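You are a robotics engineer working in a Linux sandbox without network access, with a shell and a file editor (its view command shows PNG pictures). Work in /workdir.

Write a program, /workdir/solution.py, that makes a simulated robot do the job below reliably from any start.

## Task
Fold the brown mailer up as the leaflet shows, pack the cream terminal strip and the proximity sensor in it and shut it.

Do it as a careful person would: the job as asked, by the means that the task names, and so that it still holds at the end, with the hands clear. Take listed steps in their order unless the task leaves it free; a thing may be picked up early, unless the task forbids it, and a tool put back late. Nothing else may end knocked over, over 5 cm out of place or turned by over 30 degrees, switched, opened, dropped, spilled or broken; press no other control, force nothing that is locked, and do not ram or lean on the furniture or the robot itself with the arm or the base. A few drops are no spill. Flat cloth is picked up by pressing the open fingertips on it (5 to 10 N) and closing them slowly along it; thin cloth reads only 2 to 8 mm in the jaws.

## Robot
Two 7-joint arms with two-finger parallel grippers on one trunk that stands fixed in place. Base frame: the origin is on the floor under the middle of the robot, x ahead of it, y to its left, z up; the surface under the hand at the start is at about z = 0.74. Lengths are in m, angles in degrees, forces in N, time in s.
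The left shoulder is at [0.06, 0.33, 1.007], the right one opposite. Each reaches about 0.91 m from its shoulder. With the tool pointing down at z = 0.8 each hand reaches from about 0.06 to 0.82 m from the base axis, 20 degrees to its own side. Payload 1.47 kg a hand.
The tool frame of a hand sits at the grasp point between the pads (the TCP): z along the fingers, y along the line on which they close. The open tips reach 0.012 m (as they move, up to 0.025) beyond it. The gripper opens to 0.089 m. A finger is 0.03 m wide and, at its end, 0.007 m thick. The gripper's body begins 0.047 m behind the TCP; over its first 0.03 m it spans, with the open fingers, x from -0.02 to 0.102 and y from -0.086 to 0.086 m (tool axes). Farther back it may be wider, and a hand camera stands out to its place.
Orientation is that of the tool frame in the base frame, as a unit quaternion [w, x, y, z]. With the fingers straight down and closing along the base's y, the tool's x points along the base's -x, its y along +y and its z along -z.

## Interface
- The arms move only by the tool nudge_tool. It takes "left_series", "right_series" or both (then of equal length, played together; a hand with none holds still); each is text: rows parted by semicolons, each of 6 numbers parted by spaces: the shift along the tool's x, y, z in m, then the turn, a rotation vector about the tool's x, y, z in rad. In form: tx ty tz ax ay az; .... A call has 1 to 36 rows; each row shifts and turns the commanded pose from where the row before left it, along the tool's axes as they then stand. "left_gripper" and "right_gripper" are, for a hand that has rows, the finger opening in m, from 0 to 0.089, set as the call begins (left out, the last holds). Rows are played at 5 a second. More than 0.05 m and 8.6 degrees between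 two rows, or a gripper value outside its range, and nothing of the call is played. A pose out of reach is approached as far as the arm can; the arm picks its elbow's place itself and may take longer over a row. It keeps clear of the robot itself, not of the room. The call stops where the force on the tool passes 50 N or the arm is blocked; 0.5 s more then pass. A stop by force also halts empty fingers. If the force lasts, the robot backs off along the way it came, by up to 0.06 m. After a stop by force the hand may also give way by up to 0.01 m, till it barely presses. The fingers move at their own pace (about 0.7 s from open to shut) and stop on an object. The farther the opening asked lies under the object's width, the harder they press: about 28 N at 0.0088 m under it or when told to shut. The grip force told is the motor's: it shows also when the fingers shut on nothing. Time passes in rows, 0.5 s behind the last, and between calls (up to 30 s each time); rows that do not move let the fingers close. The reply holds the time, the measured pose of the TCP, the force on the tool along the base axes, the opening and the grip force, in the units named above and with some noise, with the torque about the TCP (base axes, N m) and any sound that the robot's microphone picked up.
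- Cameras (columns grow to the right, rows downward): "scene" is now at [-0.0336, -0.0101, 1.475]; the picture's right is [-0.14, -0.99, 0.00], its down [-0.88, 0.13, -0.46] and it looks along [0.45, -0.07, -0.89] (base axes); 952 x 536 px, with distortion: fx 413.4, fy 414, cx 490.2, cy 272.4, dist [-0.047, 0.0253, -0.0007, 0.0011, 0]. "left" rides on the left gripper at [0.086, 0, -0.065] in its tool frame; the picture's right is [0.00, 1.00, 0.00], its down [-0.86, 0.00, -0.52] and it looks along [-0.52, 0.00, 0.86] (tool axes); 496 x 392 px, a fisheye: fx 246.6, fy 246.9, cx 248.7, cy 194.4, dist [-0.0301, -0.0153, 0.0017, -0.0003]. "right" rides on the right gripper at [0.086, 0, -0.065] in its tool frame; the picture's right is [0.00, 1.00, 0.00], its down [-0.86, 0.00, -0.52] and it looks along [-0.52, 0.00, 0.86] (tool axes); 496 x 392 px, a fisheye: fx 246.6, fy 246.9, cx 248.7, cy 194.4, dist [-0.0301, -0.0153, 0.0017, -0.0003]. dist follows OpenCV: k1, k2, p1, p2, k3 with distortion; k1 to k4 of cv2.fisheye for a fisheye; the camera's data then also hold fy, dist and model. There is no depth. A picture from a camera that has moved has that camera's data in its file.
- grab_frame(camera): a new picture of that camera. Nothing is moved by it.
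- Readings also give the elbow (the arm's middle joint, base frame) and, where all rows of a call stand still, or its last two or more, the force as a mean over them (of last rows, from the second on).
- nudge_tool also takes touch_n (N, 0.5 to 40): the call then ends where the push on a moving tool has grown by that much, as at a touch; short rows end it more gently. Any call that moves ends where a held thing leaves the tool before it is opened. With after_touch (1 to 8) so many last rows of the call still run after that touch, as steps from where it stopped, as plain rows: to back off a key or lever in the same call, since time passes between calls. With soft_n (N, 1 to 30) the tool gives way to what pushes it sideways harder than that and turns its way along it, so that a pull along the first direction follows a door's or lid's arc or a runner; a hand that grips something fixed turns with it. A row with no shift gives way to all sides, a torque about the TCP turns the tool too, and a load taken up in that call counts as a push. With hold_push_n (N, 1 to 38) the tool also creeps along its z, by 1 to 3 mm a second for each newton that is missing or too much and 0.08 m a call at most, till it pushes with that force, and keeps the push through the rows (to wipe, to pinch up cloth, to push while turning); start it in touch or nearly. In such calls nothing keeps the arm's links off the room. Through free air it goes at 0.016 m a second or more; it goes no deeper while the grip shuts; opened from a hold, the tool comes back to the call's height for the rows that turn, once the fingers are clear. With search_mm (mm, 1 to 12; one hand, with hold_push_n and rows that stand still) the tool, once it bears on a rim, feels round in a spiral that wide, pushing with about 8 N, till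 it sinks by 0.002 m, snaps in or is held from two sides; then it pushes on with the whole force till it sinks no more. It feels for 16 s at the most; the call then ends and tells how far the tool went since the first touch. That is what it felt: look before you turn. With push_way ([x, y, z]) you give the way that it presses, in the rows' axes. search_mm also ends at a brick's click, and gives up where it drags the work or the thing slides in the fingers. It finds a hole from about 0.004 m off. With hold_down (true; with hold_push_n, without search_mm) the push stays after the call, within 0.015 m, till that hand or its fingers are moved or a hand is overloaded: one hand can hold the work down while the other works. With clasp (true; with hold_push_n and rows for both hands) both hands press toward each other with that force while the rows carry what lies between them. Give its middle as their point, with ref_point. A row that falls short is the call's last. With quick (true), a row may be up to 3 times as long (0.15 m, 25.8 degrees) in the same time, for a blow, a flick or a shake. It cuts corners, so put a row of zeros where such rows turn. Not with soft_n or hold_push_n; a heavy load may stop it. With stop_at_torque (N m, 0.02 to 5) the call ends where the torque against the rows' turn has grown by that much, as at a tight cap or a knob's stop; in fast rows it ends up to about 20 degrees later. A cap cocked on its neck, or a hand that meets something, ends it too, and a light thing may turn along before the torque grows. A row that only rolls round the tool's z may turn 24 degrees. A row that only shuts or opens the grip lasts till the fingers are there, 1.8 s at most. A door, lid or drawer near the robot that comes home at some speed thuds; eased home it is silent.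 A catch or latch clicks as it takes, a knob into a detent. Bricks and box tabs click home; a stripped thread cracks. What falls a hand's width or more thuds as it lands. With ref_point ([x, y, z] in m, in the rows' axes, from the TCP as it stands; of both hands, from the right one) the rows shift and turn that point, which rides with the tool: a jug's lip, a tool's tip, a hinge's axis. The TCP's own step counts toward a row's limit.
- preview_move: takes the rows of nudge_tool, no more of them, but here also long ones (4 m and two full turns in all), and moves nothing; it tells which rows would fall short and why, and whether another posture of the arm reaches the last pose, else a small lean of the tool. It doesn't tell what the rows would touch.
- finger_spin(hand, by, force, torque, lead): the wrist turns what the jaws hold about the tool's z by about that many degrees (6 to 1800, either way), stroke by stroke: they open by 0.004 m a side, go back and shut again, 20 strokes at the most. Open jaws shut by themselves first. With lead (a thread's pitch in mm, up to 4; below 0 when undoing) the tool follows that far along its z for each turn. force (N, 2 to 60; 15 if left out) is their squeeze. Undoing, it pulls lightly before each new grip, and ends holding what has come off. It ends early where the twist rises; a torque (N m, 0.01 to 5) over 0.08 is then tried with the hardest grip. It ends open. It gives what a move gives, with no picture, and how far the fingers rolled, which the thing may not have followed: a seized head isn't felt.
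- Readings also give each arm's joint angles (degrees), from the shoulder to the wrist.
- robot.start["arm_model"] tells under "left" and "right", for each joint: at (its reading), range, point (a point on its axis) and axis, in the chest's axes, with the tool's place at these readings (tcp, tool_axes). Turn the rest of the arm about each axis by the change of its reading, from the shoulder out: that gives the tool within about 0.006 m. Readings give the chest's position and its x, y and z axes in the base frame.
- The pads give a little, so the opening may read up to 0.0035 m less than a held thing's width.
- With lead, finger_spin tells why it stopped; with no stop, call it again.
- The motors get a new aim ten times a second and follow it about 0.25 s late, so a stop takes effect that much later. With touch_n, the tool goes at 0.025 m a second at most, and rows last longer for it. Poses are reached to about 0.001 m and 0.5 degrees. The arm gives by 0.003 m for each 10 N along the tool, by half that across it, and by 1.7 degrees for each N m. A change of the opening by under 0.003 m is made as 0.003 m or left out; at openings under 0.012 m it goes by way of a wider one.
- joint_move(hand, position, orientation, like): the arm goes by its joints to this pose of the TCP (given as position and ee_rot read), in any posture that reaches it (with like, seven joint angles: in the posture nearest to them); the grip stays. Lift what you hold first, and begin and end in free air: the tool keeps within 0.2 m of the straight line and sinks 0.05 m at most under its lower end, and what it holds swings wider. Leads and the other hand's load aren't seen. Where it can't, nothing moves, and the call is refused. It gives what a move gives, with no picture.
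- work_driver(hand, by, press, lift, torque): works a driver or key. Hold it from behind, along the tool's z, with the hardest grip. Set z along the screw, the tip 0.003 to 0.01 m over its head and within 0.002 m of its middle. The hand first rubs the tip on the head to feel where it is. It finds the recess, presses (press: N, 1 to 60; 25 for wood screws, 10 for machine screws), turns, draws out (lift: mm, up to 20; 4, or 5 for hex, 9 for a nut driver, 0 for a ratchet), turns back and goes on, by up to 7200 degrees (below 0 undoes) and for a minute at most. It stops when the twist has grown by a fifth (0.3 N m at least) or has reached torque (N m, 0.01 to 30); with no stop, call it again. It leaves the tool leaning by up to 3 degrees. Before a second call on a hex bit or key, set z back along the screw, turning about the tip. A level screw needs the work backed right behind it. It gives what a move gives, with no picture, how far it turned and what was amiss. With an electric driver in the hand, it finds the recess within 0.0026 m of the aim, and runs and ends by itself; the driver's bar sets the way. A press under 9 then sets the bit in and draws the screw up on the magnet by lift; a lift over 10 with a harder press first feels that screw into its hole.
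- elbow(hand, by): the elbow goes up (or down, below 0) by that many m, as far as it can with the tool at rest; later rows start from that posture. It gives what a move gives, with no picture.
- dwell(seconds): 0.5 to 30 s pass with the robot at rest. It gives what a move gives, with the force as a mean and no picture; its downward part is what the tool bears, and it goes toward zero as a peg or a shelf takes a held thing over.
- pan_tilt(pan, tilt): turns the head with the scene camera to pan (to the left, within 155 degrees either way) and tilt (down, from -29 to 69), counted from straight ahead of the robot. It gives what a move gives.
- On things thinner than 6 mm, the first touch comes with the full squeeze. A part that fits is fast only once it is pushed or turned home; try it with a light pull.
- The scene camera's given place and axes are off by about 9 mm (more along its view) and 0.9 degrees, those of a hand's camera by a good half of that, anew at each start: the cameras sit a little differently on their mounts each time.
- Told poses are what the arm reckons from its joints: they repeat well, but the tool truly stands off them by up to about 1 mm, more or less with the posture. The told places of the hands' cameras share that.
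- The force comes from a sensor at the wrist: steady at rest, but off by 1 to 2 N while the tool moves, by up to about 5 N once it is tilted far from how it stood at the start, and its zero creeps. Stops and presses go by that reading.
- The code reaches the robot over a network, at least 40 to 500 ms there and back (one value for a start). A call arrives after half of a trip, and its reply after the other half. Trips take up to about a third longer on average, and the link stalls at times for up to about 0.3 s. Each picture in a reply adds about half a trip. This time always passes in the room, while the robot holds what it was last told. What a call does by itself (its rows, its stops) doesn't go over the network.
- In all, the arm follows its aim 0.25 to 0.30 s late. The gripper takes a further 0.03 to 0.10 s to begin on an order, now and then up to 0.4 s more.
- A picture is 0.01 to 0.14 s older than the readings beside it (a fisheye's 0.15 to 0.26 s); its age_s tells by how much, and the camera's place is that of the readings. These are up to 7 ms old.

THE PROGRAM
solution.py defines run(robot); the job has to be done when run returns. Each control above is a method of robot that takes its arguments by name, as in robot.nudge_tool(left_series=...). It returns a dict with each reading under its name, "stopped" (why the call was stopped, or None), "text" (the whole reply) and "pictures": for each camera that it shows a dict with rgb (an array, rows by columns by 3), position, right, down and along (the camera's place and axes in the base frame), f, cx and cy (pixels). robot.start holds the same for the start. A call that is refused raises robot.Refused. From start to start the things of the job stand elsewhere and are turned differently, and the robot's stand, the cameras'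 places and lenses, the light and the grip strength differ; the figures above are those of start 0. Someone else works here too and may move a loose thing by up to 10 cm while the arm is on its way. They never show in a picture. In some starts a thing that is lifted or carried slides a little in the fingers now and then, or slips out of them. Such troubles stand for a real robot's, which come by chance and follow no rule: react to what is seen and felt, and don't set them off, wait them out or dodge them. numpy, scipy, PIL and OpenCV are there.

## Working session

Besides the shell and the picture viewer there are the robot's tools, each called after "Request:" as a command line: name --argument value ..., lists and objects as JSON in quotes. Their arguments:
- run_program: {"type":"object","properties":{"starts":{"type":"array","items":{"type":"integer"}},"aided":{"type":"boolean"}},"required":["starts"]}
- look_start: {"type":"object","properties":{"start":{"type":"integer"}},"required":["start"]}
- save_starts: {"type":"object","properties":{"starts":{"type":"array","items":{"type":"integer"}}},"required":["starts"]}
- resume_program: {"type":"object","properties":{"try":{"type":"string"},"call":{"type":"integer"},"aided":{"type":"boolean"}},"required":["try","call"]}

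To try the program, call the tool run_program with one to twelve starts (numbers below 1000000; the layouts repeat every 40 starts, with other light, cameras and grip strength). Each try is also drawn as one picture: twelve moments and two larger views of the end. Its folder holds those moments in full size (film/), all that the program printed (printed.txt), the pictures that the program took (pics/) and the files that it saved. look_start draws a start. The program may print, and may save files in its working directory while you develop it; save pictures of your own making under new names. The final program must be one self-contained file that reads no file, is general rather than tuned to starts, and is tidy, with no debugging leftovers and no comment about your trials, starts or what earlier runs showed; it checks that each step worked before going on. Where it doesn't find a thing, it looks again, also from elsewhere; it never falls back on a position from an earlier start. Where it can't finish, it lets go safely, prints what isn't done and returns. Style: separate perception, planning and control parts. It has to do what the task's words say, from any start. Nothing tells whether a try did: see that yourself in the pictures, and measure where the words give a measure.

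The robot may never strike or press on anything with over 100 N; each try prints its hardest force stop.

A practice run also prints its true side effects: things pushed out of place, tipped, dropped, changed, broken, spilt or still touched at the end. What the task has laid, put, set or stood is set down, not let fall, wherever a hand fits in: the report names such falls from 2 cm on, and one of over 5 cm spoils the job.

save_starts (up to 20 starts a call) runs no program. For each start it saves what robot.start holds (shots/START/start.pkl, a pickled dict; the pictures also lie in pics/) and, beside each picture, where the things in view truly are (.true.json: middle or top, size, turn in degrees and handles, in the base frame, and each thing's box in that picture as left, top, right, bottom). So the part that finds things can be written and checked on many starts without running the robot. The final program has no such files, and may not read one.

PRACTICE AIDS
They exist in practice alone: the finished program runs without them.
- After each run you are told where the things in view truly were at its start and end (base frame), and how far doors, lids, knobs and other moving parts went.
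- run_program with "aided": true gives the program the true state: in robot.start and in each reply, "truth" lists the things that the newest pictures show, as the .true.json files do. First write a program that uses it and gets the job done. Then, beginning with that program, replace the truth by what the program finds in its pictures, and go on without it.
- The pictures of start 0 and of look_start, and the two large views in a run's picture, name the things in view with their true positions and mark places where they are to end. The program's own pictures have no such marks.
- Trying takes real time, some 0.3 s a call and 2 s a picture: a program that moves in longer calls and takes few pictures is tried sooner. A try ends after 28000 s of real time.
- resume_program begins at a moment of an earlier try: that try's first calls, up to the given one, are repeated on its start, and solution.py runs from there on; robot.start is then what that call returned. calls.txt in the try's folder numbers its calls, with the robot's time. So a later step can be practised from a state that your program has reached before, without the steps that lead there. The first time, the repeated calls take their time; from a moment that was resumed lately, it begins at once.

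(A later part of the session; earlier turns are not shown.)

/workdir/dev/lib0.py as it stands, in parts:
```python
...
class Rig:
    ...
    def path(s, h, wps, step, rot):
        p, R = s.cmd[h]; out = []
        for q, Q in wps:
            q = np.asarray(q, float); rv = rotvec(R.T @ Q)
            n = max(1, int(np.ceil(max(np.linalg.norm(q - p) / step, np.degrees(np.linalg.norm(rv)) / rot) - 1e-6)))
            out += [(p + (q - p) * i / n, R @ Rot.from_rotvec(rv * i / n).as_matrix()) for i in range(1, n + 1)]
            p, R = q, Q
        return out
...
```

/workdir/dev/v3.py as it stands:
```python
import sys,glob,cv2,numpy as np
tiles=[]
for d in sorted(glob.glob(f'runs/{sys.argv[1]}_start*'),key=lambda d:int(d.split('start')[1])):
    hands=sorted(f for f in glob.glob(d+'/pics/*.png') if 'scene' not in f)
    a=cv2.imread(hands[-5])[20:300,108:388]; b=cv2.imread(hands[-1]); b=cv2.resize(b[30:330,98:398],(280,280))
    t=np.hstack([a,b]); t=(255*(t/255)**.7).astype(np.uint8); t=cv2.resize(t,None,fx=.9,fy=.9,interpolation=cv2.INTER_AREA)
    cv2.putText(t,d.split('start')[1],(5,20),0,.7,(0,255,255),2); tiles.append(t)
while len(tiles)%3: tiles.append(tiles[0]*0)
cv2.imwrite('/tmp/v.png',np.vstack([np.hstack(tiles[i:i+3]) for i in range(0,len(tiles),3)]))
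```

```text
truly, parts that move: brown mailer right lid wing turns from 90 (shut) to 0 (open) degrees: 0 at the start, -8.5 to 172 on the way, 103.2 at the end; brown mailer right back ear turns from 90 (shut) to 0 (open) degrees: 0 at the start, -3.6 to 138.2 on the way, 89.5 at the end; brown mailer lid turns from 90 (shut) to 0 (open) degrees: -0 at the start, -1.6 to 91.4 on the way, 91.4 at the end; brown mailer tuck flap turns from 90 (shut) to 0 (open) degrees: -0 at the start, -0 to 122.6 on the way, 88.2 at the end; brown mailer left inner wall turns from 90 (shut) to 0 (open) degrees: 0 at the start, 0 to 109.4 on the way, 89.7 at the end; brown mailer left wall top turns from 90 (shut) to 0 (open) degrees: 0 at the start, 0 to 98.9 on the way, 89.6 at the end; brown mailer back wall turns from 90 (shut) to 0 (open) degrees: -0 at the start, -0 to 137.1 on the way, 91 at the end; brown mailer left outer wall turns from 90 (shut) to 0 (open) degrees: -0 at the start, -0 to 90.4 on the way, 89.6 at the end
The mailer is folded, packed and shut.

start 222: the program ran to its end; ended at 938 s after 371 calls; force stops 0; side effects: none; picture: runs/064_start222/film.png
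truly, at the start (base frame, m): brown mailer middle [0.408, -0.049, 0.741], turned -96.0 degrees; cream terminal strip middle [0.427, 0.342, 0.748], turned 37.0 degrees; brown mailer inside top [0.412, -0.049, 0.743], turned -96.0 degrees; proximity sensor middle [0.408, -0.367, 0.752], turned -126.0 degrees; brown mailer right wall top middle [0.392, -0.208, 0.741], turned to 0.0 degrees (shut 90.0, open 0.0); brown mailer right outer wall middle [0.396, -0.173, 0.741], turned to -0.0 degrees (shut 90.0, open 0.0); brown mailer right inner wall middle [0.388, -0.242, 0.741], turned to 0.0 degrees (shut 90.0, open 0.0); brown mailer right back ear middle [0.483, -0.172, 0.741], turned to 0.0 degrees (shut 90.0, open 0.0); brown mailer left inner wall middle [0.428, 0.144, 0.741], turned to 0.0 degrees (shut 90.0, open 0.0); brown mailer left wall top middle [0.425, 0.11, 0.741], turned to 0.0 degrees (shut 90.0, open 0.0); brown mailer right front ear middle [0.31, -0.154, 0.741], turned to -0.0 degrees (shut 90.0, open 0.0); brown mailer left outer wall middle [0.421, 0.076, 0.741], turned to -0.0 degrees (shut 90.0, open 0.0); brown mailer left front ear middle [0.334, 0.075, 0.741], turned to -0.0 degrees (shut 90.0, open 0.0); brown mailer left back ear middle [0.506, 0.057, 0.741], turned to 0.0 degrees (shut 90.0, open 0.0); brown mailer right lid wing middle [0.571, -0.171, 0.741], turned to 0.0 degrees (shut 90.0, open 0.0); brown mailer back wall middle [0.496, -0.058, 0.741], turned to -0.0 degrees (shut 90.0, open 0.0)
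truly, at the end (base frame, m): grey t-shirt middle [0.607, 0.467, 0.784], its own corners (two of the hem, then the upper outer ends) [[0.616, 0.373, 0.744], [0.588, 0.478, 0.742], [0.736, 0.387, 0.752], [0.547, 0.398, 0.741]], the middle of its top edge [0.639, 0.578, 0.744], 12% lying open; brown mailer left wall top middle [0.436, 0.146, 0.805], turned to 89.1 degrees (shut 90.0, open 0.0); brown mailer right wall top middle [0.459, -0.033, 0.805], turned to 83.3 degrees (shut 90.0, open 0.0); brown mailer left outer wall middle [0.435, 0.149, 0.773], turned to 89.6 degrees (shut 90.0, open 0.0); brown mailer left inner wall middle [0.436, 0.142, 0.774], turned to 90.2 degrees (shut 90.0, open 0.0); brown mailer right outer wall middle [0.459, -0.036, 0.773], turned to 89.6 degrees (shut 90.0, open 0.0); brown mailer left lid wing middle [0.439, 0.133, 0.78], turned to 103.2 degrees (shut 90.0, open 0.0); yellow cloth middle [0.566, -0.479, 0.757], its own corners [[0.667, -0.454, 0.748], [0.646, -0.534, 0.741], [0.514, -0.515, 0.741], [0.517, -0.379, 0.741]], 29% lying open; brown mailer right inner wall middle [0.458, -0.029, 0.774], turned to 96.0 degrees (shut 90.0, open 0.0); brown mailer lid middle [0.448, 0.057, 0.802], turned to 91.5 degrees (shut 90.0, open 0.0); folded grey t-shirt middle [0.453, 0.731, 0.769], turned -89.0 degrees; brown mailer front wall middle [0.391, 0.049, 0.773], turned to 89.4 degrees (shut 90.0, open 0.0)
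truly, parts that move: brown mailer right wall top turns from 90 (shut) to 0 (open) degrees: 0 at the start, 0 to 98 on the way, 83.3 at the end; brown mailer right outer wall turns from 90 (shut) to 0 (open) degrees: -0 at the start, -0 to 90.4 on the way, 89.6 at the end; brown mailer right inner wall turns from 90 (shut) to 0 (open) degrees: 0 at the start, 0 to 109.2 on the way, 96 at the end; brown mailer right back ear turns from 90 (shut) to 0 (open) degrees: 0 at the start, -4.4 to 131.8 on the way, 89.5 at the end; brown mailer left inner wall turns from 90 (shut) to 0 (open) degrees: 0 at the start, 0 to 110.5 on the way, 90.2 at the end; brown mailer left wall top turns from 90 (shut) to 0 (open) degrees: 0 at the start, 0 to 99.5 on the way, 89.1 at the end; brown mailer right front ear turns from 90 (shut) to 0 (open) degrees: -0 at the start, -12.7 to 141.2 on the way, 89.5 at the end; brown mailer left outer wall turns from 90 (shut) to 0 (open) degrees: -0 at the start, -0 to 90.4 on the way, 89.6 at the end
The mailer is folded, packed and shut.

start 223: the program ran to its end; ended at 1025 s after 371 calls; force stops 0; side effects: none; picture: runs/064_start223/film.png
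truly, at the start (base frame, m): brown mailer middle [0.381, 0.003, 0.741], turned -93.0 degrees; cream terminal strip middle [0.362, 0.389, 0.748], turned -164.0 degrees; brown mailer inside top [0.385, 0.003, 0.743], turned -93.0 degrees; proximity sensor middle [0.364, -0.311, 0.752], turned -115.0 degrees; brown mailer right back ear middle [0.462, -0.115, 0.741], turned to 0.0 degrees (shut 90.0, open 0.0); brown mailer right lid wing middle [0.551, -0.11, 0.741], turned to 0.0 degrees (shut 90.0, open 0.0); brown mailer right inner wall middle [0.372, -0.191, 0.741], turned to 0.0 degrees (shut 90.0, open 0.0); brown mailer right wall top middle [0.374, -0.156, 0.741], turned to 0.0 degrees (shut 90.0, open 0.0); brown mailer right outer wall middle [0.375, -0.122, 0.741], turned to -0.0 degrees (shut 90.0, open 0.0); yellow cloth middle [0.516, -0.43, 0.757], its own corners [[0.617, -0.404, 0.748], [0.596, -0.485, 0.741], [0.464, -0.465, 0.741], [0.467, -0.329, 0.741]], 29% lying open; brown mailer left inner wall middle [0.39, 0.197, 0.741], turned to 0.0 degrees (shut 90.0, open 0.0); brown mailer left wall top middle [0.388, 0.163, 0.741], turned to 0.0 degrees (shut 90.0, open 0.0); brown mailer back wall middle [0.469, -0.001, 0.741], turned to -0.0 degrees (shut 90.0, open 0.0); brown mailer left outer wall middle [0.387, 0.128, 0.741], turned to -0.0 degrees (shut 90.0, open 0.0); brown mailer lid middle [0.555, -0.005, 0.741], turned to -0.0 degrees (shut 90.0, open 0.0); brown mailer left back ear middle [0.473, 0.114, 0.741], turned to 0.0 degrees (shut 90.0, open 0.0)
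truly, at the end (base frame, m): brown mailer middle [0.44, 0.107, 0.741], turned -80.0 degrees; grey t-shirt middle [0.557, 0.517, 0.784], its own corners (two of the hem, then the upper outer ends) [[0.566, 0.423, 0.744], [0.538, 0.527, 0.742], [0.686, 0.436, 0.752], [0.498, 0.448, 0.741]], the middle of its top edge [0.59, 0.627, 0.744], 12% lying open; brown mailer left wall top middle [0.424, 0.195, 0.805], turned to 88.1 degrees (shut 90.0, open 0.0); yellow cloth middle [0.516, -0.43, 0.757], its own corners [[0.617, -0.404, 0.748], [0.596, -0.485, 0.741], [0.464, -0.465, 0.741], [0.467, -0.329, 0.741]], 29% lying open; brown mailer right wall top middle [0.456, 0.018, 0.805], turned to 85.3 degrees (shut 90.0, open 0.0); brown mailer left outer wall middle [0.424, 0.199, 0.773], turned to 89.6 degrees (shut 90.0, open 0.0); brown mailer left inner wall middle [0.425, 0.192, 0.774], turned to 91.2 degrees (shut 90.0, open 0.0); brown mailer right outer wall middle [0.457, 0.015, 0.773], turned to 89.6 degrees (shut 90.0, open 0.0); brown mailer right inner wall middle [0.456, 0.022, 0.774], turned to 94.0 degrees (shut 90.0, open 0.0); brown mailer lid middle [0.441, 0.107, 0.802], turned to 91.5 degrees (shut 90.0, open 0.0); folded grey t-shirt middle [0.404, 0.781, 0.769], turned -89.0 degrees; brown mailer back wall middle [0.496, 0.117, 0.773], turned to 90.9 degrees (shut 90.0, open 0.0)
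truly, parts that move: brown mailer right back ear turns from 90 (shut) to 0 (open) degrees: 0 at the start, -5.3 to 131.3 on the way, 89.5 at the end; brown mailer right lid wing turns from 90 (shut) to 0 (open) degrees: 0 at the start, 0 to 172 on the way, 103.2 at the end; brown mailer right inner wall turns from 90 (shut) to 0 (open) degrees: 0 at the start, 0 to 108.6 on the way, 94 at the end; brown mailer right wall top turns from 90 (shut) to 0 (open) degrees: 0 at the start, 0 to 98.3 on the way, 85.3 at the end; brown mailer right outer wall turns from 90 (shut) to 0 (open) degrees: -0 at the start, -0 to 90.4 on the way, 89.6 at the end; brown mailer left inner wall turns from 90 (shut) to 0 (open) degrees: 0 at the start, 0 to 108.5 on the way, 91.2 at the end; brown mailer left wall top turns from 90 (shut) to 0 (open) degrees: 0 at the start, 0 to 99.6 on the way, 88.1 at the end; brown mailer back wall turns from 90 (shut) to 0 (open) degrees: -0 at the start, -0 to 138.3 on the way, 90.9 at the end
The mailer is folded, packed and shut.

start 225: the program ran to its end; ended at 959 s after 373 calls; force stops 0; side effects: none; picture: runs/064_start225/film.png
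truly, at the start (base frame, m): brown mailer middle [0.43, -0.07, 0.741], turned -88.0 degrees; cream terminal strip middle [0.479, 0.3, 0.748], turned -92.0 degrees; brown mailer inside top [0.434, -0.07, 0.743], turned -88.0 degrees; proximity sensor middle [0.46, -0.33, 0.752], turned -90.0 degrees; brown mailer right inner wall middle [0.437, -0.264, 0.741], turned to 0.0 degrees (shut 90.0, open 0.0); brown mailer right wall top middle [0.436, -0.23, 0.741], turned to 0.0 degrees (shut 90.0, open 0.0); brown mailer right outer wall middle [0.434, -0.195, 0.741], turned to -0.0 degrees (shut 90.0, open 0.0); brown mailer left inner wall middle [0.422, 0.124, 0.741], turned to 0.0 degrees (shut 90.0, open 0.0); brown mailer left wall top middle [0.424, 0.09, 0.741], turned to 0.0 degrees (shut 90.0, open 0.0); brown mailer right back ear middle [0.521, -0.181, 0.741], turned to 0.0 degrees (shut 90.0, open 0.0); brown mailer left outer wall middle [0.425, 0.055, 0.741], turned to -0.0 degrees (shut 90.0, open 0.0); brown mailer left back ear middle [0.512, 0.048, 0.741], turned to 0.0 degrees (shut 90.0, open 0.0); brown mailer right front ear middle [0.347, -0.188, 0.741], turned to -0.0 degrees (shut 90.0, open 0.0); brown mailer left front ear middle [0.339, 0.042, 0.741], turned to -0.0 degrees (shut 90.0, open 0.0); brown mailer right lid wing middle [0.608, -0.168, 0.741], turned to 0.0 degrees (shut 90.0, open 0.0); brown mailer left lid wing middle [0.6, 0.042, 0.741], turned to 0.0 degrees (shut 90.0, open 0.0)
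truly, at the end (base frame, m): brown mailer left wall top middle [0.435, 0.087, 0.804], turned to 90.7 degrees (shut 90.0, open 0.0); brown mailer right wall top middle [0.462, -0.091, 0.804], turned to 91.1 degrees (shut 90.0, open 0.0); grey t-shirt middle [0.657, 0.467, 0.784], its own corners (two of the hem, then the upper outer ends) [[0.666, 0.373, 0.744], [0.638, 0.478, 0.742], [0.786, 0.387, 0.752], [0.597, 0.398, 0.741]], the middle of its top edge [0.689, 0.578, 0.744], 12% lying open; brown mailer left outer wall middle [0.434, 0.091, 0.773], turned to 89.6 degrees (shut 90.0, open 0.0); brown mailer right outer wall middle [0.463, -0.094, 0.773], turned to 89.6 degrees (shut 90.0, open 0.0); brown mailer left inner wall middle [0.436, 0.083, 0.773], turned to 88.7 degrees (shut 90.0, open 0.0); brown mailer left lid wing middle [0.438, 0.074, 0.78], turned to 103.2 degrees (shut 90.0, open 0.0); brown mailer right inner wall middle [0.462, -0.087, 0.773], turned to 88.3 degrees (shut 90.0, open 0.0); yellow cloth middle [0.616, -0.479, 0.757], its own corners [[0.717, -0.454, 0.748], [0.696, -0.534, 0.741], [0.564, -0.515, 0.741], [0.567, -0.379, 0.741]], 29% lying open; brown mailer lid middle [0.449, -0.002, 0.802], turned to 91.5 degrees (shut 90.0, open 0.0); brown mailer front wall middle [0.393, -0.011, 0.773], turned to 89.4 degrees (shut 90.0, open 0.0)
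truly, parts that move: brown mailer right inner wall turns from 90 (shut) to 0 (open) degrees: 0 at the start, 0 to 108.3 on the way, 88.3 at the end; brown mailer right wall top turns from 90 (shut) to 0 (open) degrees: 0 at the start, 0 to 99.6 on the way, 91.1 at the end; brown mailer right outer wall turns from 90 (shut) to 0 (open) degrees: -0 at the start, -1.8 to 90.4 on the way, 89.6 at the end; brown mailer left inner wall turns from 90 (shut) to 0 (open) degrees: 0 at the start, 0 to 106.6 on the way, 88.7 at the end; brown mailer left wall top turns from 90 (shut) to 0 (open) degrees: 0 at the start, 0 to 99.1 on the way, 90.7 at the end; brown mailer right back ear turns from 90 (shut) to 0 (open) degrees: 0 at the start, -5 to 136.7 on the way, 89.5 at the end; brown mailer left outer wall turns from 90 (shut) to 0 (open) degrees: -0 at the start, -0 to 90.4 on the way, 89.6 at the end; brown mailer left back ear turns from 90 (shut) to 0 (open) degrees: 0 at the start, -5 to 135.3 on the way, 89.5 at the end
The mailer is folded, packed and shut.

start 226: the program ran to its end; ended at 992 s after 402 calls; force stops 0; side effects: none; picture: runs/064_start226/film.png
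truly, at the start (base frame, m): brown mailer middle [0.374, -0.082, 0.741], turned -66.0 degrees; cream terminal strip middle [0.435, 0.347, 0.748], turned -175.0 degrees; brown mailer inside top [0.377, -0.08, 0.743], turned -66.0 degrees; proximity sensor middle [0.431, -0.365, 0.752], turned -71.0 degrees; brown mailer left lid wing middle [0.491, 0.085, 0.741], turned to 0.0 degrees (shut 90.0, open 0.0); brown mailer left back ear middle [0.407, 0.059, 0.741], turned to 0.0 degrees (shut 90.0, open 0.0); brown mailer right inner wall middle [0.452, -0.259, 0.741], turned to 0.0 degrees (shut 90.0, open 0.0); brown mailer right wall top middle [0.438, -0.228, 0.741], turned to 0.0 degrees (shut 90.0, open 0.0); brown mailer right outer wall middle [0.424, -0.196, 0.741], turned to -0.0 degrees (shut 90.0, open 0.0); brown mailer left wall top middle [0.309, 0.065, 0.741], turned to 0.0 degrees (shut 90.0, open 0.0); brown mailer left outer wall middle [0.323, 0.033, 0.741], turned to -0.0 degrees (shut 90.0, open 0.0); brown mailer lid middle [0.533, -0.011, 0.741], turned to -0.0 degrees (shut 90.0, open 0.0); brown mailer left inner wall middle [0.296, 0.096, 0.741], turned to 0.0 degrees (shut 90.0, open 0.0); brown mailer back wall middle [0.454, -0.046, 0.741], turned to -0.0 degrees (shut 90.0, open 0.0); brown mailer right back ear middle [0.499, -0.152, 0.741], turned to 0.0 degrees (shut 90.0, open 0.0); brown mailer right front ear middle [0.341, -0.222, 0.741], turned to -0.0 degrees (shut 90.0, open 0.0)
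truly, at the end (base frame, m): grey t-shirt middle [0.607, 0.467, 0.784], its own corners (two of the hem, then the upper outer ends) [[0.616, 0.373, 0.744], [0.588, 0.478, 0.742], [0.736, 0.387, 0.752], [0.547, 0.398, 0.741]], the middle of its top edge [0.639, 0.578, 0.744], 12% lying open; brown mailer left wall top middle [0.41, 0.159, 0.805], turned to 83.7 degrees (shut 90.0, open 0.0); brown mailer right wall top middle [0.464, -0.013, 0.805], turned to 84.3 degrees (shut 90.0, open 0.0); brown mailer left outer wall middle [0.409, 0.162, 0.773], turned to 89.6 degrees (shut 90.0, open 0.0); brown mailer left inner wall middle [0.411, 0.155, 0.774], turned to 95.6 degrees (shut 90.0, open 0.0); brown mailer right outer wall middle [0.465, -0.017, 0.773], turned to 89.6 degrees (shut 90.0, open 0.0); brown mailer left lid wing middle [0.415, 0.146, 0.78], turned to 103.2 degrees (shut 90.0, open 0.0); brown mailer right inner wall middle [0.463, -0.01, 0.774], turned to 95.0 degrees (shut 90.0, open 0.0); yellow cloth middle [0.566, -0.48, 0.757], its own corners [[0.667, -0.454, 0.748], [0.646, -0.534, 0.741], [0.514, -0.515, 0.741], [0.517, -0.378, 0.741]], 29% lying open; folded grey t-shirt middle [0.453, 0.731, 0.769], turned -89.0 degrees; brown mailer lid middle [0.438, 0.073, 0.802], turned to 91.5 degrees (shut 90.0, open 0.0); brown mailer front wall middle [0.383, 0.056, 0.773], turned to 89.4 degrees (shut 90.0, open 0.0); folded grey t-shirt middle [0.459, 0.738, 0.75], turned -91.0 degrees; brown mailer back wall middle [0.491, 0.09, 0.773], turned to 91.0 degrees (shut 90.0, open 0.0)
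truly, parts that move: brown mailer left lid wing turns from 90 (shut) to 0 (open) degrees: 0 at the start, -7.3 to 172 on the way, 103.2 at the end; brown mailer left back ear turns from 90 (shut) to 0 (open) degrees: 0 at the start, -6.7 to 136.8 on the way, 89.5 at the end; brown mailer right inner wall turns from 90 (shut) to 0 (open) degrees: 0 at the start, 0 to 107.1 on the way, 95 at the end; brown mailer right wall top turns from 90 (shut) to 0 (open) degrees: 0 at the start, 0 to 98.7 on the way, 84.3 at the end; brown mailer right outer wall turns from 90 (shut) to 0 (open) degrees: -0 at the start, -0 to 90.4 on the way, 89.6 at the end; brown mailer left wall top turns from 90 (shut) to 0 (open) degrees: 0 at the start, 0 to 98.8 on the way, 83.7 at the end; brown mailer left outer wall turns from 90 (shut) to 0 (open) degrees: -0 at the start, -0 to 90.4 on the way, 89.6 at the end; brown mailer lid turns from 90 (shut) to 0 (open) degrees: -0 at the start, -1.4 to 91.5 on the way, 91.5 at the end
The mailer is folded, packed and shut.

start 228: the program ran to its end; ended at 1083 s after 399 calls; force stops 0; side effects: none; picture: runs/064_start228/film.png
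truly, at the start (base frame, m): brown mailer middle [0.372, -0.046, 0.741], turned -70.0 degrees; cream terminal strip middle [0.367, 0.272, 0.748], turned -1.0 degrees; brown mailer inside top [0.376, -0.045, 0.743], turned -70.0 degrees; proximity sensor middle [0.369, -0.369, 0.752], turned -106.0 degrees; brown mailer right wall top middle [0.427, -0.197, 0.741], turned to 0.0 degrees (shut 90.0, open 0.0); brown mailer right outer wall middle [0.415, -0.164, 0.741], turned to -0.0 degrees (shut 90.0, open 0.0); brown mailer right inner wall middle [0.439, -0.229, 0.741], turned to 0.0 degrees (shut 90.0, open 0.0); brown mailer right front ear middle [0.33, -0.184, 0.741], turned to -0.0 degrees (shut 90.0, open 0.0); brown mailer right back ear middle [0.493, -0.125, 0.741], turned to 0.0 degrees (shut 90.0, open 0.0); brown mailer left back ear middle [0.414, 0.091, 0.741], turned to 0.0 degrees (shut 90.0, open 0.0); brown mailer left outer wall middle [0.329, 0.071, 0.741], turned to -0.0 degrees (shut 90.0, open 0.0); brown mailer left wall top middle [0.317, 0.104, 0.741], turned to 0.0 degrees (shut 90.0, open 0.0); brown mailer front wall middle [0.29, -0.077, 0.741], turned to 0.0 degrees (shut 90.0, open 0.0); brown mailer left inner wall middle [0.305, 0.136, 0.741], turned to 0.0 degrees (shut 90.0, open 0.0); brown mailer back wall middle [0.455, -0.016, 0.741], turned to -0.0 degrees (shut 90.0, open 0.0); brown mailer right lid wing middle [0.573, -0.085, 0.741], turned to 0.0 degrees (shut 90.0, open 0.0)
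truly, at the end (base frame, m): grey t-shirt middle [0.557, 0.467, 0.784], its own corners (two of the hem, then the upper outer ends) [[0.566, 0.373, 0.744], [0.538, 0.478, 0.742], [0.686, 0.387, 0.752], [0.497, 0.398, 0.741]], the middle of its top edge [0.589, 0.578, 0.744], 12% lying open; yellow cloth middle [0.516, -0.479, 0.757], its own corners [[0.617, -0.454, 0.748], [0.596, -0.534, 0.741], [0.464, -0.515, 0.741], [0.467, -0.379, 0.741]], 29% lying open; brown mailer left wall top middle [0.404, 0.105, 0.805], turned to 88.7 degrees (shut 90.0, open 0.0); brown mailer right wall top middle [0.424, -0.075, 0.805], turned to 86.1 degrees (shut 90.0, open 0.0); brown mailer left outer wall middle [0.404, 0.108, 0.773], turned to 89.6 degrees (shut 90.0, open 0.0); brown mailer right outer wall middle [0.424, -0.078, 0.773], turned to 89.6 degrees (shut 90.0, open 0.0); brown mailer left inner wall middle [0.405, 0.101, 0.774], turned to 90.7 degrees (shut 90.0, open 0.0); brown mailer right inner wall middle [0.423, -0.071, 0.774], turned to 93.2 degrees (shut 90.0, open 0.0); brown mailer left lid wing middle [0.407, 0.092, 0.78], turned to 103.2 degrees (shut 90.0, open 0.0); brown mailer lid middle [0.415, 0.015, 0.802], turned to 91.4 degrees (shut 90.0, open 0.0); brown mailer back wall middle [0.47, 0.021, 0.773], turned to 91.0 degrees (shut 90.0, open 0.0)
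truly, parts that move: brown mailer right wall top turns from 90 (shut) to 0 (open) degrees: 0 at the start, 0 to 98.6 on the way, 86.1 at the end; brown mailer right outer wall turns from 90 (shut) to 0 (open) degrees: -0 at the start, -0 to 90.4 on the way, 89.6 at the end; brown mailer right inner wall turns from 90 (shut) to 0 (open) degrees: 0 at the start, 0 to 109.3 on the way, 93.2 at the end; brown mailer right front ear turns from 90 (shut) to 0 (open) degrees: -0 at the start, -12.7 to 140.7 on the way, 89.5 at the end; brown mailer right back ear turns from 90 (shut) to 0 (open) degrees: 0 at the start, -4.3 to 133.2 on the way, 89.5 at the end; brown mailer left back ear turns from 90 (shut) to 0 (open) degrees: 0 at the start, -4.3 to 139.9 on the way, 89.5 at the end; brown mailer left outer wall turns from 90 (shut) to 0 (open) degrees: -0 at the start, -0 to 90.4 on the way, 89.6 at the end; brown mailer left wall top turns from 90 (shut) to 0 (open) degrees: 0 at the start, 0 to 99.7 on the way, 88.7 at the end
The mailer is folded, packed and shut.

start 230: the program ran to its end; ended at 991 s after 374 calls; force stops 0; side effects: none; picture: runs/064_start230/film.png
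truly, at the start (base frame, m): brown mailer middle [0.458, -0.246, 0.741], turned -65.0 degrees; cream terminal strip middle [0.449, 0.212, 0.748], turned -51.0 degrees; brown mailer inside top [0.462, -0.245, 0.743], turned -65.0 degrees; proximity sensor middle [0.454, -0.485, 0.752], turned -76.0 degrees; brown mailer left inner wall middle [0.377, -0.07, 0.741], turned to 0.0 degrees (shut 90.0, open 0.0); brown mailer left back ear middle [0.489, -0.106, 0.741], turned to 0.0 degrees (shut 90.0, open 0.0); brown mailer left wall top middle [0.392, -0.101, 0.741], turned to 0.0 degrees (shut 90.0, open 0.0); brown mailer left lid wing middle [0.573, -0.078, 0.741], turned to 0.0 degrees (shut 90.0, open 0.0); brown mailer right front ear middle [0.427, -0.387, 0.741], turned to -0.0 degrees (shut 90.0, open 0.0); brown mailer left outer wall middle [0.406, -0.133, 0.741], turned to -0.0 degrees (shut 90.0, open 0.0); brown mailer right wall top middle [0.525, -0.392, 0.741], turned to 0.0 degrees (shut 90.0, open 0.0); brown mailer right inner wall middle [0.539, -0.423, 0.741], turned to 0.0 degrees (shut 90.0, open 0.0); brown mailer right outer wall middle [0.51, -0.36, 0.741], turned to -0.0 degrees (shut 90.0, open 0.0); brown mailer front wall middle [0.378, -0.283, 0.741], turned to 0.0 degrees (shut 90.0, open 0.0); brown mailer left front ear middle [0.332, -0.178, 0.741], turned to -0.0 degrees (shut 90.0, open 0.0); brown mailer back wall middle [0.538, -0.21, 0.741], turned to -0.0 degrees (shut 90.0, open 0.0)
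truly, at the end (base frame, m): brown mailer middle [0.468, -0.077, 0.741], turned -87.0 degrees; brown mailer left wall top middle [0.463, 0.013, 0.805], turned to 85.8 degrees (shut 90.0, open 0.0); grey t-shirt middle [0.657, 0.317, 0.784], its own corners (two of the hem, then the upper outer ends) [[0.666, 0.223, 0.744], [0.638, 0.328, 0.742], [0.786, 0.237, 0.752], [0.597, 0.248, 0.741]], the middle of its top edge [0.689, 0.428, 0.744], 12% lying open; brown mailer right wall top middle [0.473, -0.167, 0.805], turned to 88.0 degrees (shut 90.0, open 0.0); brown mailer left outer wall middle [0.463, 0.017, 0.773], turned to 89.6 degrees (shut 90.0, open 0.0); brown mailer right outer wall middle [0.474, -0.17, 0.773], turned to 89.6 degrees (shut 90.0, open 0.0); brown mailer left inner wall middle [0.463, 0.01, 0.774], turned to 93.5 degrees (shut 90.0, open 0.0); brown mailer right inner wall middle [0.473, -0.163, 0.774], turned to 91.4 degrees (shut 90.0, open 0.0); brown mailer left lid wing middle [0.465, 0.0, 0.78], turned to 103.2 degrees (shut 90.0, open 0.0); yellow cloth middle [0.616, -0.629, 0.757], its own corners [[0.717, -0.604, 0.748], [0.697, -0.684, 0.741], [0.564, -0.665, 0.741], [0.567, -0.529, 0.741]], 29% lying open; folded grey t-shirt middle [0.503, 0.581, 0.769], turned -89.0 degrees; brown mailer lid middle [0.469, -0.077, 0.802], turned to 91.4 degrees (shut 90.0, open 0.0); brown mailer front wall middle [0.411, -0.08, 0.773], turned to 89.4 degrees (shut 90.0, open 0.0)
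truly, parts that move: brown mailer left inner wall turns from 90 (shut) to 0 (open) degrees: 0 at the start, 0 to 109 on the way, 93.5 at the end; brown mailer left back ear turns from 90 (shut) to 0 (open) degrees: 0 at the start, -3.4 to 138.9 on the way, 89.5 at the end; brown mailer left wall top turns from 90 (shut) to 0 (open) degrees: 0 at the start, 0 to 98.6 on the way, 85.8 at the end; brown mailer left lid wing turns from 90 (shut) to 0 (open) degrees: 0 at the start, 0 to 172 on the way, 103.2 at the end; brown mailer right front ear turns from 90 (shut) to 0 (open) degrees: -0 at the start, -11.7 to 143.7 on the way, 89.5 at the end; brown mailer left outer wall turns from 90 (shut) to 0 (open) degrees: -0 at the start, -0 to 90.4 on the way, 89.6 at the end; brown mailer right wall top turns from 90 (shut) to 0 (open) degrees: 0 at the start, 0 to 98.9 on the way, 88 at the end; brown mailer right inner wall turns from 90 (shut) to 0 (open) degrees: 0 at the start, 0 to 109.6 on the way, 91.4 at the end
The mailer is folded, packed and shut.
```

```bash
cd /workdir; python3 dev/v3.py 064; for s in 216 226 228 219; do echo $s; ls runs/064_start$s/pics/*.png | wc -l; done; head -5 runs/064_start226/calls.txt | cut -c1-250
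```

```text
216
65
226
66
228
65
219
60
1 1.0 s nudge_tool
2 3.1 s nudge_tool
3 3.9 s nudge_tool
4 5.3 s nudge_tool
5 6.4 s pan_tilt
```

View /tmp/v.png

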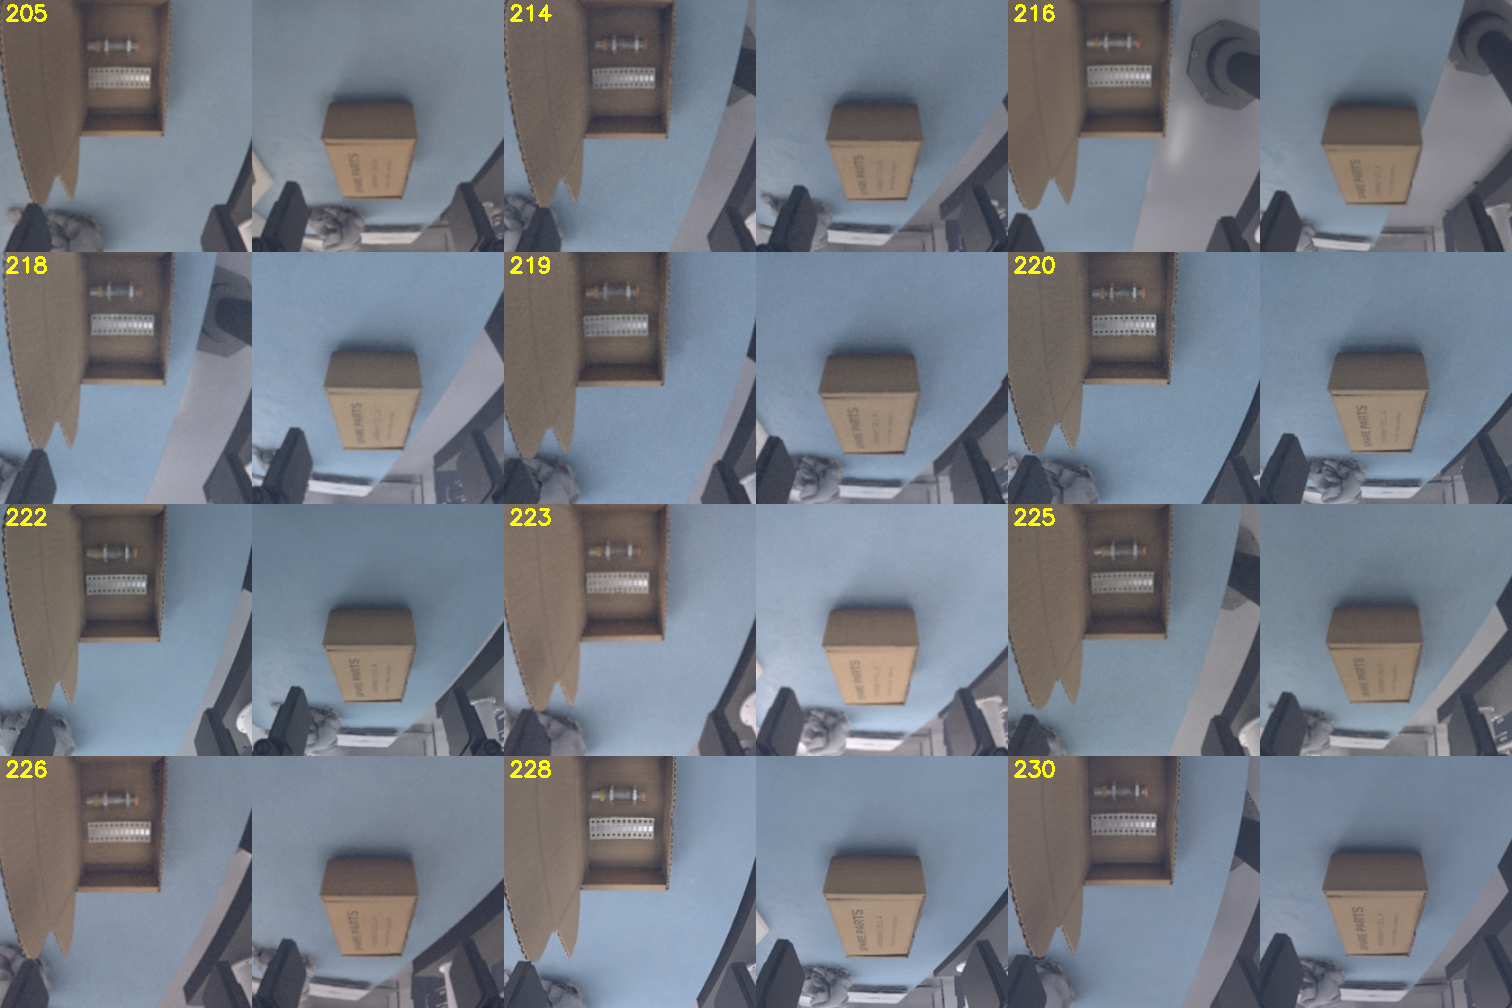

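```bash
cd /workdir; cat > dev/v4.py <<'E'
import sys,glob,cv2,numpy as np,os
rows=[]
for s in sys.argv[2:]:
    d=f'runs/{sys.argv[1]}_start{s}'
    hands=sorted(f for f in glob.glob(d+'/pics/*.png') if 'scene' not in f)[8:-4]
    t=[]
    for f in hands[:10]:
        a=cv2.resize(cv2.imread(f)[:,52:444],(160,160),interpolation=cv2.INTER_AREA); a=(255*(a/255)**.7).astype(np.uint8)
        cv2.putText(a,s+' '+os.path.basename(f)[:5],(3,14),0,.45,(0,255,255),1); t.append(a)
    while len(t)<10: t.append(t[0]*0)
    rows.append(np.hstack(t))
cv2.imwrite('/tmp/v.png',np.vstack(rows))
E
python3 dev/v4.py 064 205 216 219 226 228; for s in 205 219 226; do ls runs/064_start$s/pics/*.png | xargs -n1 basename | sed 's/.png//; s/_scene/s/; s/_left/L/; s/_right/R/' | tr '\n' ' '; echo; done
```

```text
000L 000R 000s 007s 010s 016L 020L 023L 034R 038R 041R 044s 050s 055s 096s 098L 103s 107s 124s 126R 132s 136s 153s 160s 164s 180s 184s 191s 230s 234s 267s 268s 269s 270s 275L 280s 282L 289s 296L 298s 299s 304R 309s 311R 318s 325R 327s 332s 336s 353s 368s 372s 376s 394s 401s 403L 405R 406s 408L 410R 
000L 000R 000s 007s 010s 016L 020L 023L 034R 038R 041R 044s 049s 054s 095s 097L 102s 106s 122s 124L 130s 134s 151s 159s 163s 179s 183s 190s 236s 240s 272s 273s 274s 275s 282L 287s 289L 296s 303L 305s 306s 311R 316s 318R 325s 333R 335s 339s 343s 360s 375s 379s 383s 400s 407s 409L 411R 412s 414L 416R 
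000L 000R 000s 007s 010s 016L 019L 023L 031R 034R 038R 040s 046s 051s 092s 094L 100s 104s 120s 122L 130s 134s 150s 157s 161s 177s 181s 188s 224s 228s 263s 264s 265s 266s 271L 277s 279L 286s 293L 295s 296s 302R 310s 317R 319s 320s 325R 331R 336s 338R 345s 352R 354s 359s 363s 379s 394s 398s 402s 420s 427s 429L 431R 432s 434L 436R 
```

View /tmp/v.png

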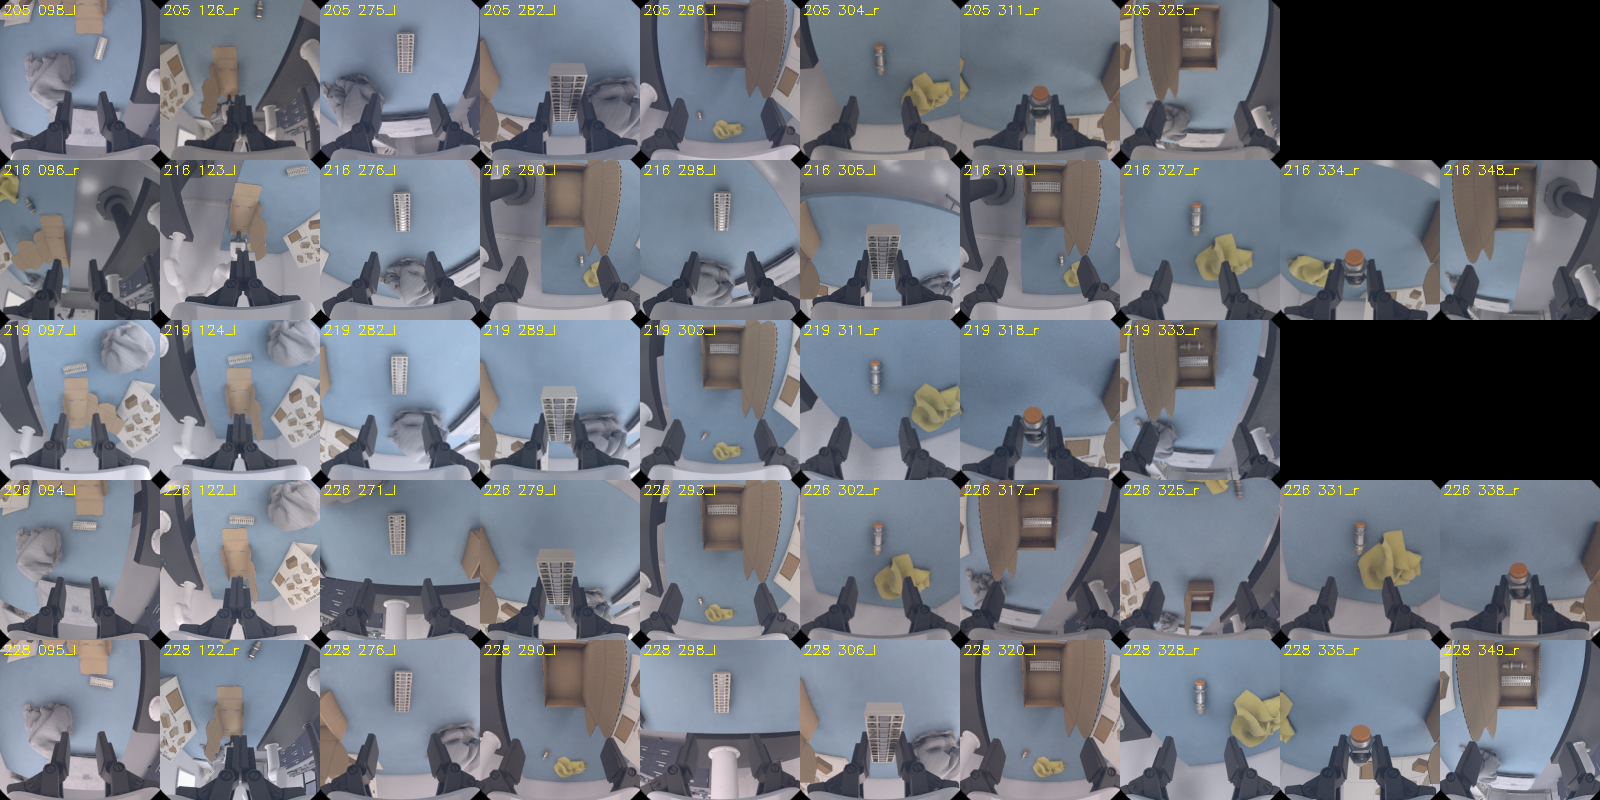

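Request:
run_program --starts '[232,233,234,235,236,237,239,200,203,206,211,231]'

```text
start 232: the program ran to its end; ended at 1019 s after 371 calls; force stops 0; side effects: none; picture: runs/065_start232/film.png
truly, at the start (base frame, m): brown mailer middle [0.348, -0.097, 0.741], turned -70.0 degrees; cream terminal strip middle [0.343, 0.212, 0.748], turned -74.0 degrees; brown mailer inside top [0.352, -0.096, 0.743], turned -70.0 degrees; proximity sensor middle [0.338, -0.369, 0.752], turned -81.0 degrees; yellow cloth middle [0.516, -0.53, 0.757], its own corners [[0.617, -0.504, 0.748], [0.596, -0.585, 0.741], [0.464, -0.565, 0.741], [0.467, -0.429, 0.741]], 29% lying open; brown mailer right inner wall middle [0.415, -0.28, 0.741], turned to 0.0 degrees (shut 90.0, open 0.0); brown mailer left lid wing middle [0.477, 0.061, 0.741], turned to 0.0 degrees (shut 90.0, open 0.0); brown mailer left back ear middle [0.39, 0.04, 0.741], turned to 0.0 degrees (shut 90.0, open 0.0); brown mailer lid middle [0.512, -0.038, 0.741], turned to -0.0 degrees (shut 90.0, open 0.0); brown mailer back wall middle [0.431, -0.067, 0.741], turned to -0.0 degrees (shut 90.0, open 0.0); brown mailer right wall top middle [0.403, -0.247, 0.741], turned to 0.0 degrees (shut 90.0, open 0.0); brown mailer tuck flap middle [0.59, -0.009, 0.741], turned to -0.0 degrees (shut 90.0, open 0.0); brown mailer right outer wall middle [0.391, -0.215, 0.741], turned to -0.0 degrees (shut 90.0, open 0.0); brown mailer left outer wall middle [0.306, 0.02, 0.741], turned to -0.0 degrees (shut 90.0, open 0.0); brown mailer left wall top middle [0.294, 0.053, 0.741], turned to 0.0 degrees (shut 90.0, open 0.0); brown mailer right back ear middle [0.469, -0.176, 0.741], turned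 to 0.0 degrees (shut 90.0, open 0.0)
truly, at the end (base frame, m): yellow cloth middle [0.516, -0.53, 0.757], its own corners [[0.617, -0.504, 0.748], [0.596, -0.585, 0.741], [0.464, -0.565, 0.741], [0.467, -0.429, 0.741]], 29% lying open; grey t-shirt middle [0.557, 0.417, 0.784], its own corners (two of the hem, then the upper outer ends) [[0.566, 0.323, 0.744], [0.538, 0.427, 0.742], [0.686, 0.336, 0.752], [0.498, 0.348, 0.741]], the middle of its top edge [0.59, 0.527, 0.744], 12% lying open; brown mailer right wall top middle [0.423, -0.164, 0.804], turned to 90.7 degrees (shut 90.0, open 0.0); brown mailer left wall top middle [0.424, 0.017, 0.805], turned to 86.5 degrees (shut 90.0, open 0.0); brown mailer right outer wall middle [0.423, -0.167, 0.773], turned to 89.6 degrees (shut 90.0, open 0.0); brown mailer left outer wall middle [0.424, 0.02, 0.773], turned to 89.6 degrees (shut 90.0, open 0.0); brown mailer right inner wall middle [0.423, -0.16, 0.773], turned to 88.7 degrees (shut 90.0, open 0.0); brown mailer left inner wall middle [0.424, 0.013, 0.774], turned to 92.8 degrees (shut 90.0, open 0.0); brown mailer lid middle [0.424, -0.074, 0.802], turned to 91.4 degrees (shut 90.0, open 0.0)
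truly, parts that move: brown mailer right inner wall turns from 90 (shut) to 0 (open) degrees: 0 at the start, 0 to 108.1 on the way, 88.7 at the end; brown mailer left lid wing turns from 90 (shut) to 0 (open) degrees: 0 at the start, 0 to 172 on the way, 103.2 at the end; brown mailer left back ear turns from 90 (shut) to 0 (open) degrees: 0 at the start, -4.9 to 132.8 on the way, 89.5 at the end; brown mailer lid turns from 90 (shut) to 0 (open) degrees: -0 at the start, -1.6 to 91.4 on the way, 91.4 at the end; brown mailer back wall turns from 90 (shut) to 0 (open) degrees: -0 at the start, -0 to 138 on the way, 91 at the end; brown mailer right wall top turns from 90 (shut) to 0 (open) degrees: 0 at the start, 0 to 99.6 on the way, 90.7 at the end; brown mailer tuck flap turns from 90 (shut) to 0 (open) degrees: -0 at the start, -0.6 to 122 on the way, 88.1 at the end; brown mailer right outer wall turns from 90 (shut) to 0 (open) degrees: -0 at the start, -0 to 90.4 on the way, 89.6 at the end
The mailer is folded, packed and shut.

start 233: the program ran to its end; ended at 933 s after 369 calls; force stops 0; side effects: none; picture: runs/065_start233/film.png
truly, at the start (base frame, m): brown mailer middle [0.414, -0.132, 0.741], turned -73.0 degrees; cream terminal strip middle [0.449, 0.203, 0.748], turned -21.0 degrees; brown mailer inside top [0.418, -0.131, 0.743], turned -73.0 degrees; proximity sensor middle [0.473, -0.439, 0.752], turned -96.0 degrees; brown mailer left back ear middle [0.464, 0.003, 0.741], turned to 0.0 degrees (shut 90.0, open 0.0); brown mailer right inner wall middle [0.47, -0.318, 0.741], turned to 0.0 degrees (shut 90.0, open 0.0); brown mailer left wall top middle [0.368, 0.021, 0.741], turned to 0.0 degrees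 (shut 90.0, open 0.0); brown mailer left inner wall middle [0.359, 0.054, 0.741], turned to 0.0 degrees (shut 90.0, open 0.0); brown mailer left lid wing middle [0.551, 0.019, 0.741], turned to 0.0 degrees (shut 90.0, open 0.0); brown mailer right wall top middle [0.46, -0.286, 0.741], turned to 0.0 degrees (shut 90.0, open 0.0); brown mailer left outer wall middle [0.378, -0.013, 0.741], turned to -0.0 degrees (shut 90.0, open 0.0); brown mailer right outer wall middle [0.45, -0.252, 0.741], turned to -0.0 degrees (shut 90.0, open 0.0); brown mailer right back ear middle [0.53, -0.218, 0.741], turned to 0.0 degrees (shut 90.0, open 0.0); brown mailer right front ear middle [0.364, -0.267, 0.741], turned to -0.0 degrees (shut 90.0, open 0.0); brown mailer back wall middle [0.499, -0.107, 0.741], turned to -0.0 degrees (shut 90.0, open 0.0); brown mailer lid middle [0.581, -0.082, 0.741], turned to -0.0 degrees (shut 90.0, open 0.0)
truly, at the end (base frame, m): brown mailer middle [0.461, -0.076, 0.741], turned -89.0 degrees; brown mailer left wall top middle [0.459, 0.014, 0.805], turned to 86.7 degrees (shut 90.0, open 0.0); brown mailer right wall top middle [0.463, -0.166, 0.805], turned to 87.8 degrees (shut 90.0, open 0.0); grey t-shirt middle [0.657, 0.367, 0.784], its own corners (two of the hem, then the upper outer ends) [[0.666, 0.273, 0.744], [0.638, 0.378, 0.742], [0.786, 0.287, 0.752], [0.597, 0.298, 0.741]], the middle of its top edge [0.689, 0.478, 0.744], 12% lying open; brown mailer left outer wall middle [0.459, 0.017, 0.773], turned to 89.6 degrees (shut 90.0, open 0.0); brown mailer right outer wall middle [0.463, -0.17, 0.773], turned to 89.6 degrees (shut 90.0, open 0.0); brown mailer left inner wall middle [0.459, 0.01, 0.774], turned to 92.7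 degrees (shut 90.0, open 0.0); brown mailer right inner wall middle [0.463, -0.163, 0.774], turned to 91.6 degrees (shut 90.0, open 0.0); yellow cloth middle [0.616, -0.579, 0.757], its own corners [[0.717, -0.554, 0.748], [0.697, -0.634, 0.741], [0.564, -0.615, 0.741], [0.567, -0.479, 0.741]], 29% lying open; brown mailer lid middle [0.461, -0.076, 0.802], turned to 91.4 degrees (shut 90.0, open 0.0)
truly, parts that move: brown mailer left back ear turns from 90 (shut) to 0 (open) degrees: 0 at the start, -5 to 133.1 on the way, 89.5 at the end; brown mailer right inner wall turns from 90 (shut) to 0 (open) degrees: 0 at the start, 0 to 109.9 on the way, 91.6 at the end; brown mailer left wall top turns from 90 (shut) to 0 (open) degrees: 0 at the start, 0 to 98.8 on the way, 86.7 at the end; brown mailer left inner wall turns from 90 (shut) to 0 (open) degrees: 0 at the start, 0 to 108.2 on the way, 92.7 at the end; brown mailer left lid wing turns from 90 (shut) to 0 (open) degrees: 0 at the start, -5.1 to 172 on the way, 103.2 at the end; brown mailer right wall top turns from 90 (shut) to 0 (open) degrees: 0 at the start, 0 to 99.6 on the way, 87.8 at the end; brown mailer left outer wall turns from 90 (shut) to 0 (open) degrees: -0 at the start, -0 to 90.4 on the way, 89.6 at the end; brown mailer right outer wall turns from 90 (shut) to 0 (open) degrees: -0 at the start, -0 to 90.4 on the way, 89.6 at the end
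The mailer is folded, packed and shut.

start 234: the program ran to its end; ended at 993 s after 369 calls; force stops 0; side effects: none; picture: runs/065_start234/film.png
truly, at the start (base frame, m): brown mailer middle [0.356, -0.031, 0.741], turned -107.0 degrees; cream terminal strip middle [0.336, 0.298, 0.748], turned 49.0 degrees; brown mailer inside top [0.36, -0.033, 0.743], turned -107.0 degrees; proximity sensor middle [0.369, -0.35, 0.752], turned -113.0 degrees; brown mailer right lid wing middle [0.492, -0.184, 0.741], turned to 0.0 degrees (shut 90.0, open 0.0); brown mailer right back ear middle [0.405, -0.167, 0.741], turned to 0.0 degrees (shut 90.0, open 0.0); brown mailer left lid wing middle [0.555, 0.017, 0.741], turned to 0.0 degrees (shut 90.0, open 0.0); brown mailer lid middle [0.523, -0.084, 0.741], turned to -0.0 degrees (shut 90.0, open 0.0); brown mailer left back ear middle [0.473, 0.052, 0.741], turned to 0.0 degrees (shut 90.0, open 0.0); brown mailer tuck flap middle [0.602, -0.108, 0.741], turned to -0.0 degrees (shut 90.0, open 0.0); brown mailer left inner wall middle [0.414, 0.154, 0.741], turned to 0.0 degrees (shut 90.0, open 0.0); mailer leaflet middle [0.804, -0.005, 0.873], turned -69.0 degrees; brown mailer right wall top middle [0.309, -0.184, 0.741], turned to 0.0 degrees (shut 90.0, open 0.0); brown mailer right inner wall middle [0.298, -0.217, 0.741], turned to 0.0 degrees (shut 90.0, open 0.0); brown mailer right outer wall middle [0.319, -0.151, 0.741], turned to -0.0 degrees (shut 90.0, open 0.0); brown mailer back wall middle [0.441, -0.058, 0.741], turned to -0.0 degrees (shut 90.0, open 0.0)
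truly, at the end (base frame, m): grey t-shirt middle [0.557, 0.467, 0.784], its own corners (two of the hem, then the upper outer ends) [[0.566, 0.373, 0.744], [0.538, 0.478, 0.742], [0.686, 0.387, 0.752], [0.497, 0.398, 0.741]], the middle of its top edge [0.589, 0.578, 0.744], 12% lying open; yellow cloth middle [0.516, -0.479, 0.757], its own corners [[0.617, -0.454, 0.748], [0.596, -0.534, 0.741], [0.464, -0.515, 0.741], [0.467, -0.379, 0.741]], 29% lying open; brown mailer left wall top middle [0.409, 0.12, 0.805], turned to 86.1 degrees (shut 90.0, open 0.0); brown mailer right wall top middle [0.433, -0.059, 0.805], turned to 90.0 degrees (shut 90.0, open 0.0); brown mailer left outer wall middle [0.408, 0.123, 0.773], turned to 89.6 degrees (shut 90.0, open 0.0); brown mailer right outer wall middle [0.433, -0.062, 0.773], turned to 89.6 degrees (shut 90.0, open 0.0); brown mailer left inner wall middle [0.409, 0.116, 0.774], turned to 93.2 degrees (shut 90.0, open 0.0); brown mailer right inner wall middle [0.432, -0.055, 0.774], turned to 89.4 degrees (shut 90.0, open 0.0); brown mailer lid middle [0.421, 0.03, 0.802], turned to 91.5 degrees (shut 90.0, open 0.0); brown mailer back wall middle [0.476, 0.038, 0.773], turned to 90.9 degrees (shut 90.0, open 0.0); brown mailer front wall middle [0.365, 0.023, 0.773], turned to 89.4 degrees (shut 90.0, open 0.0)
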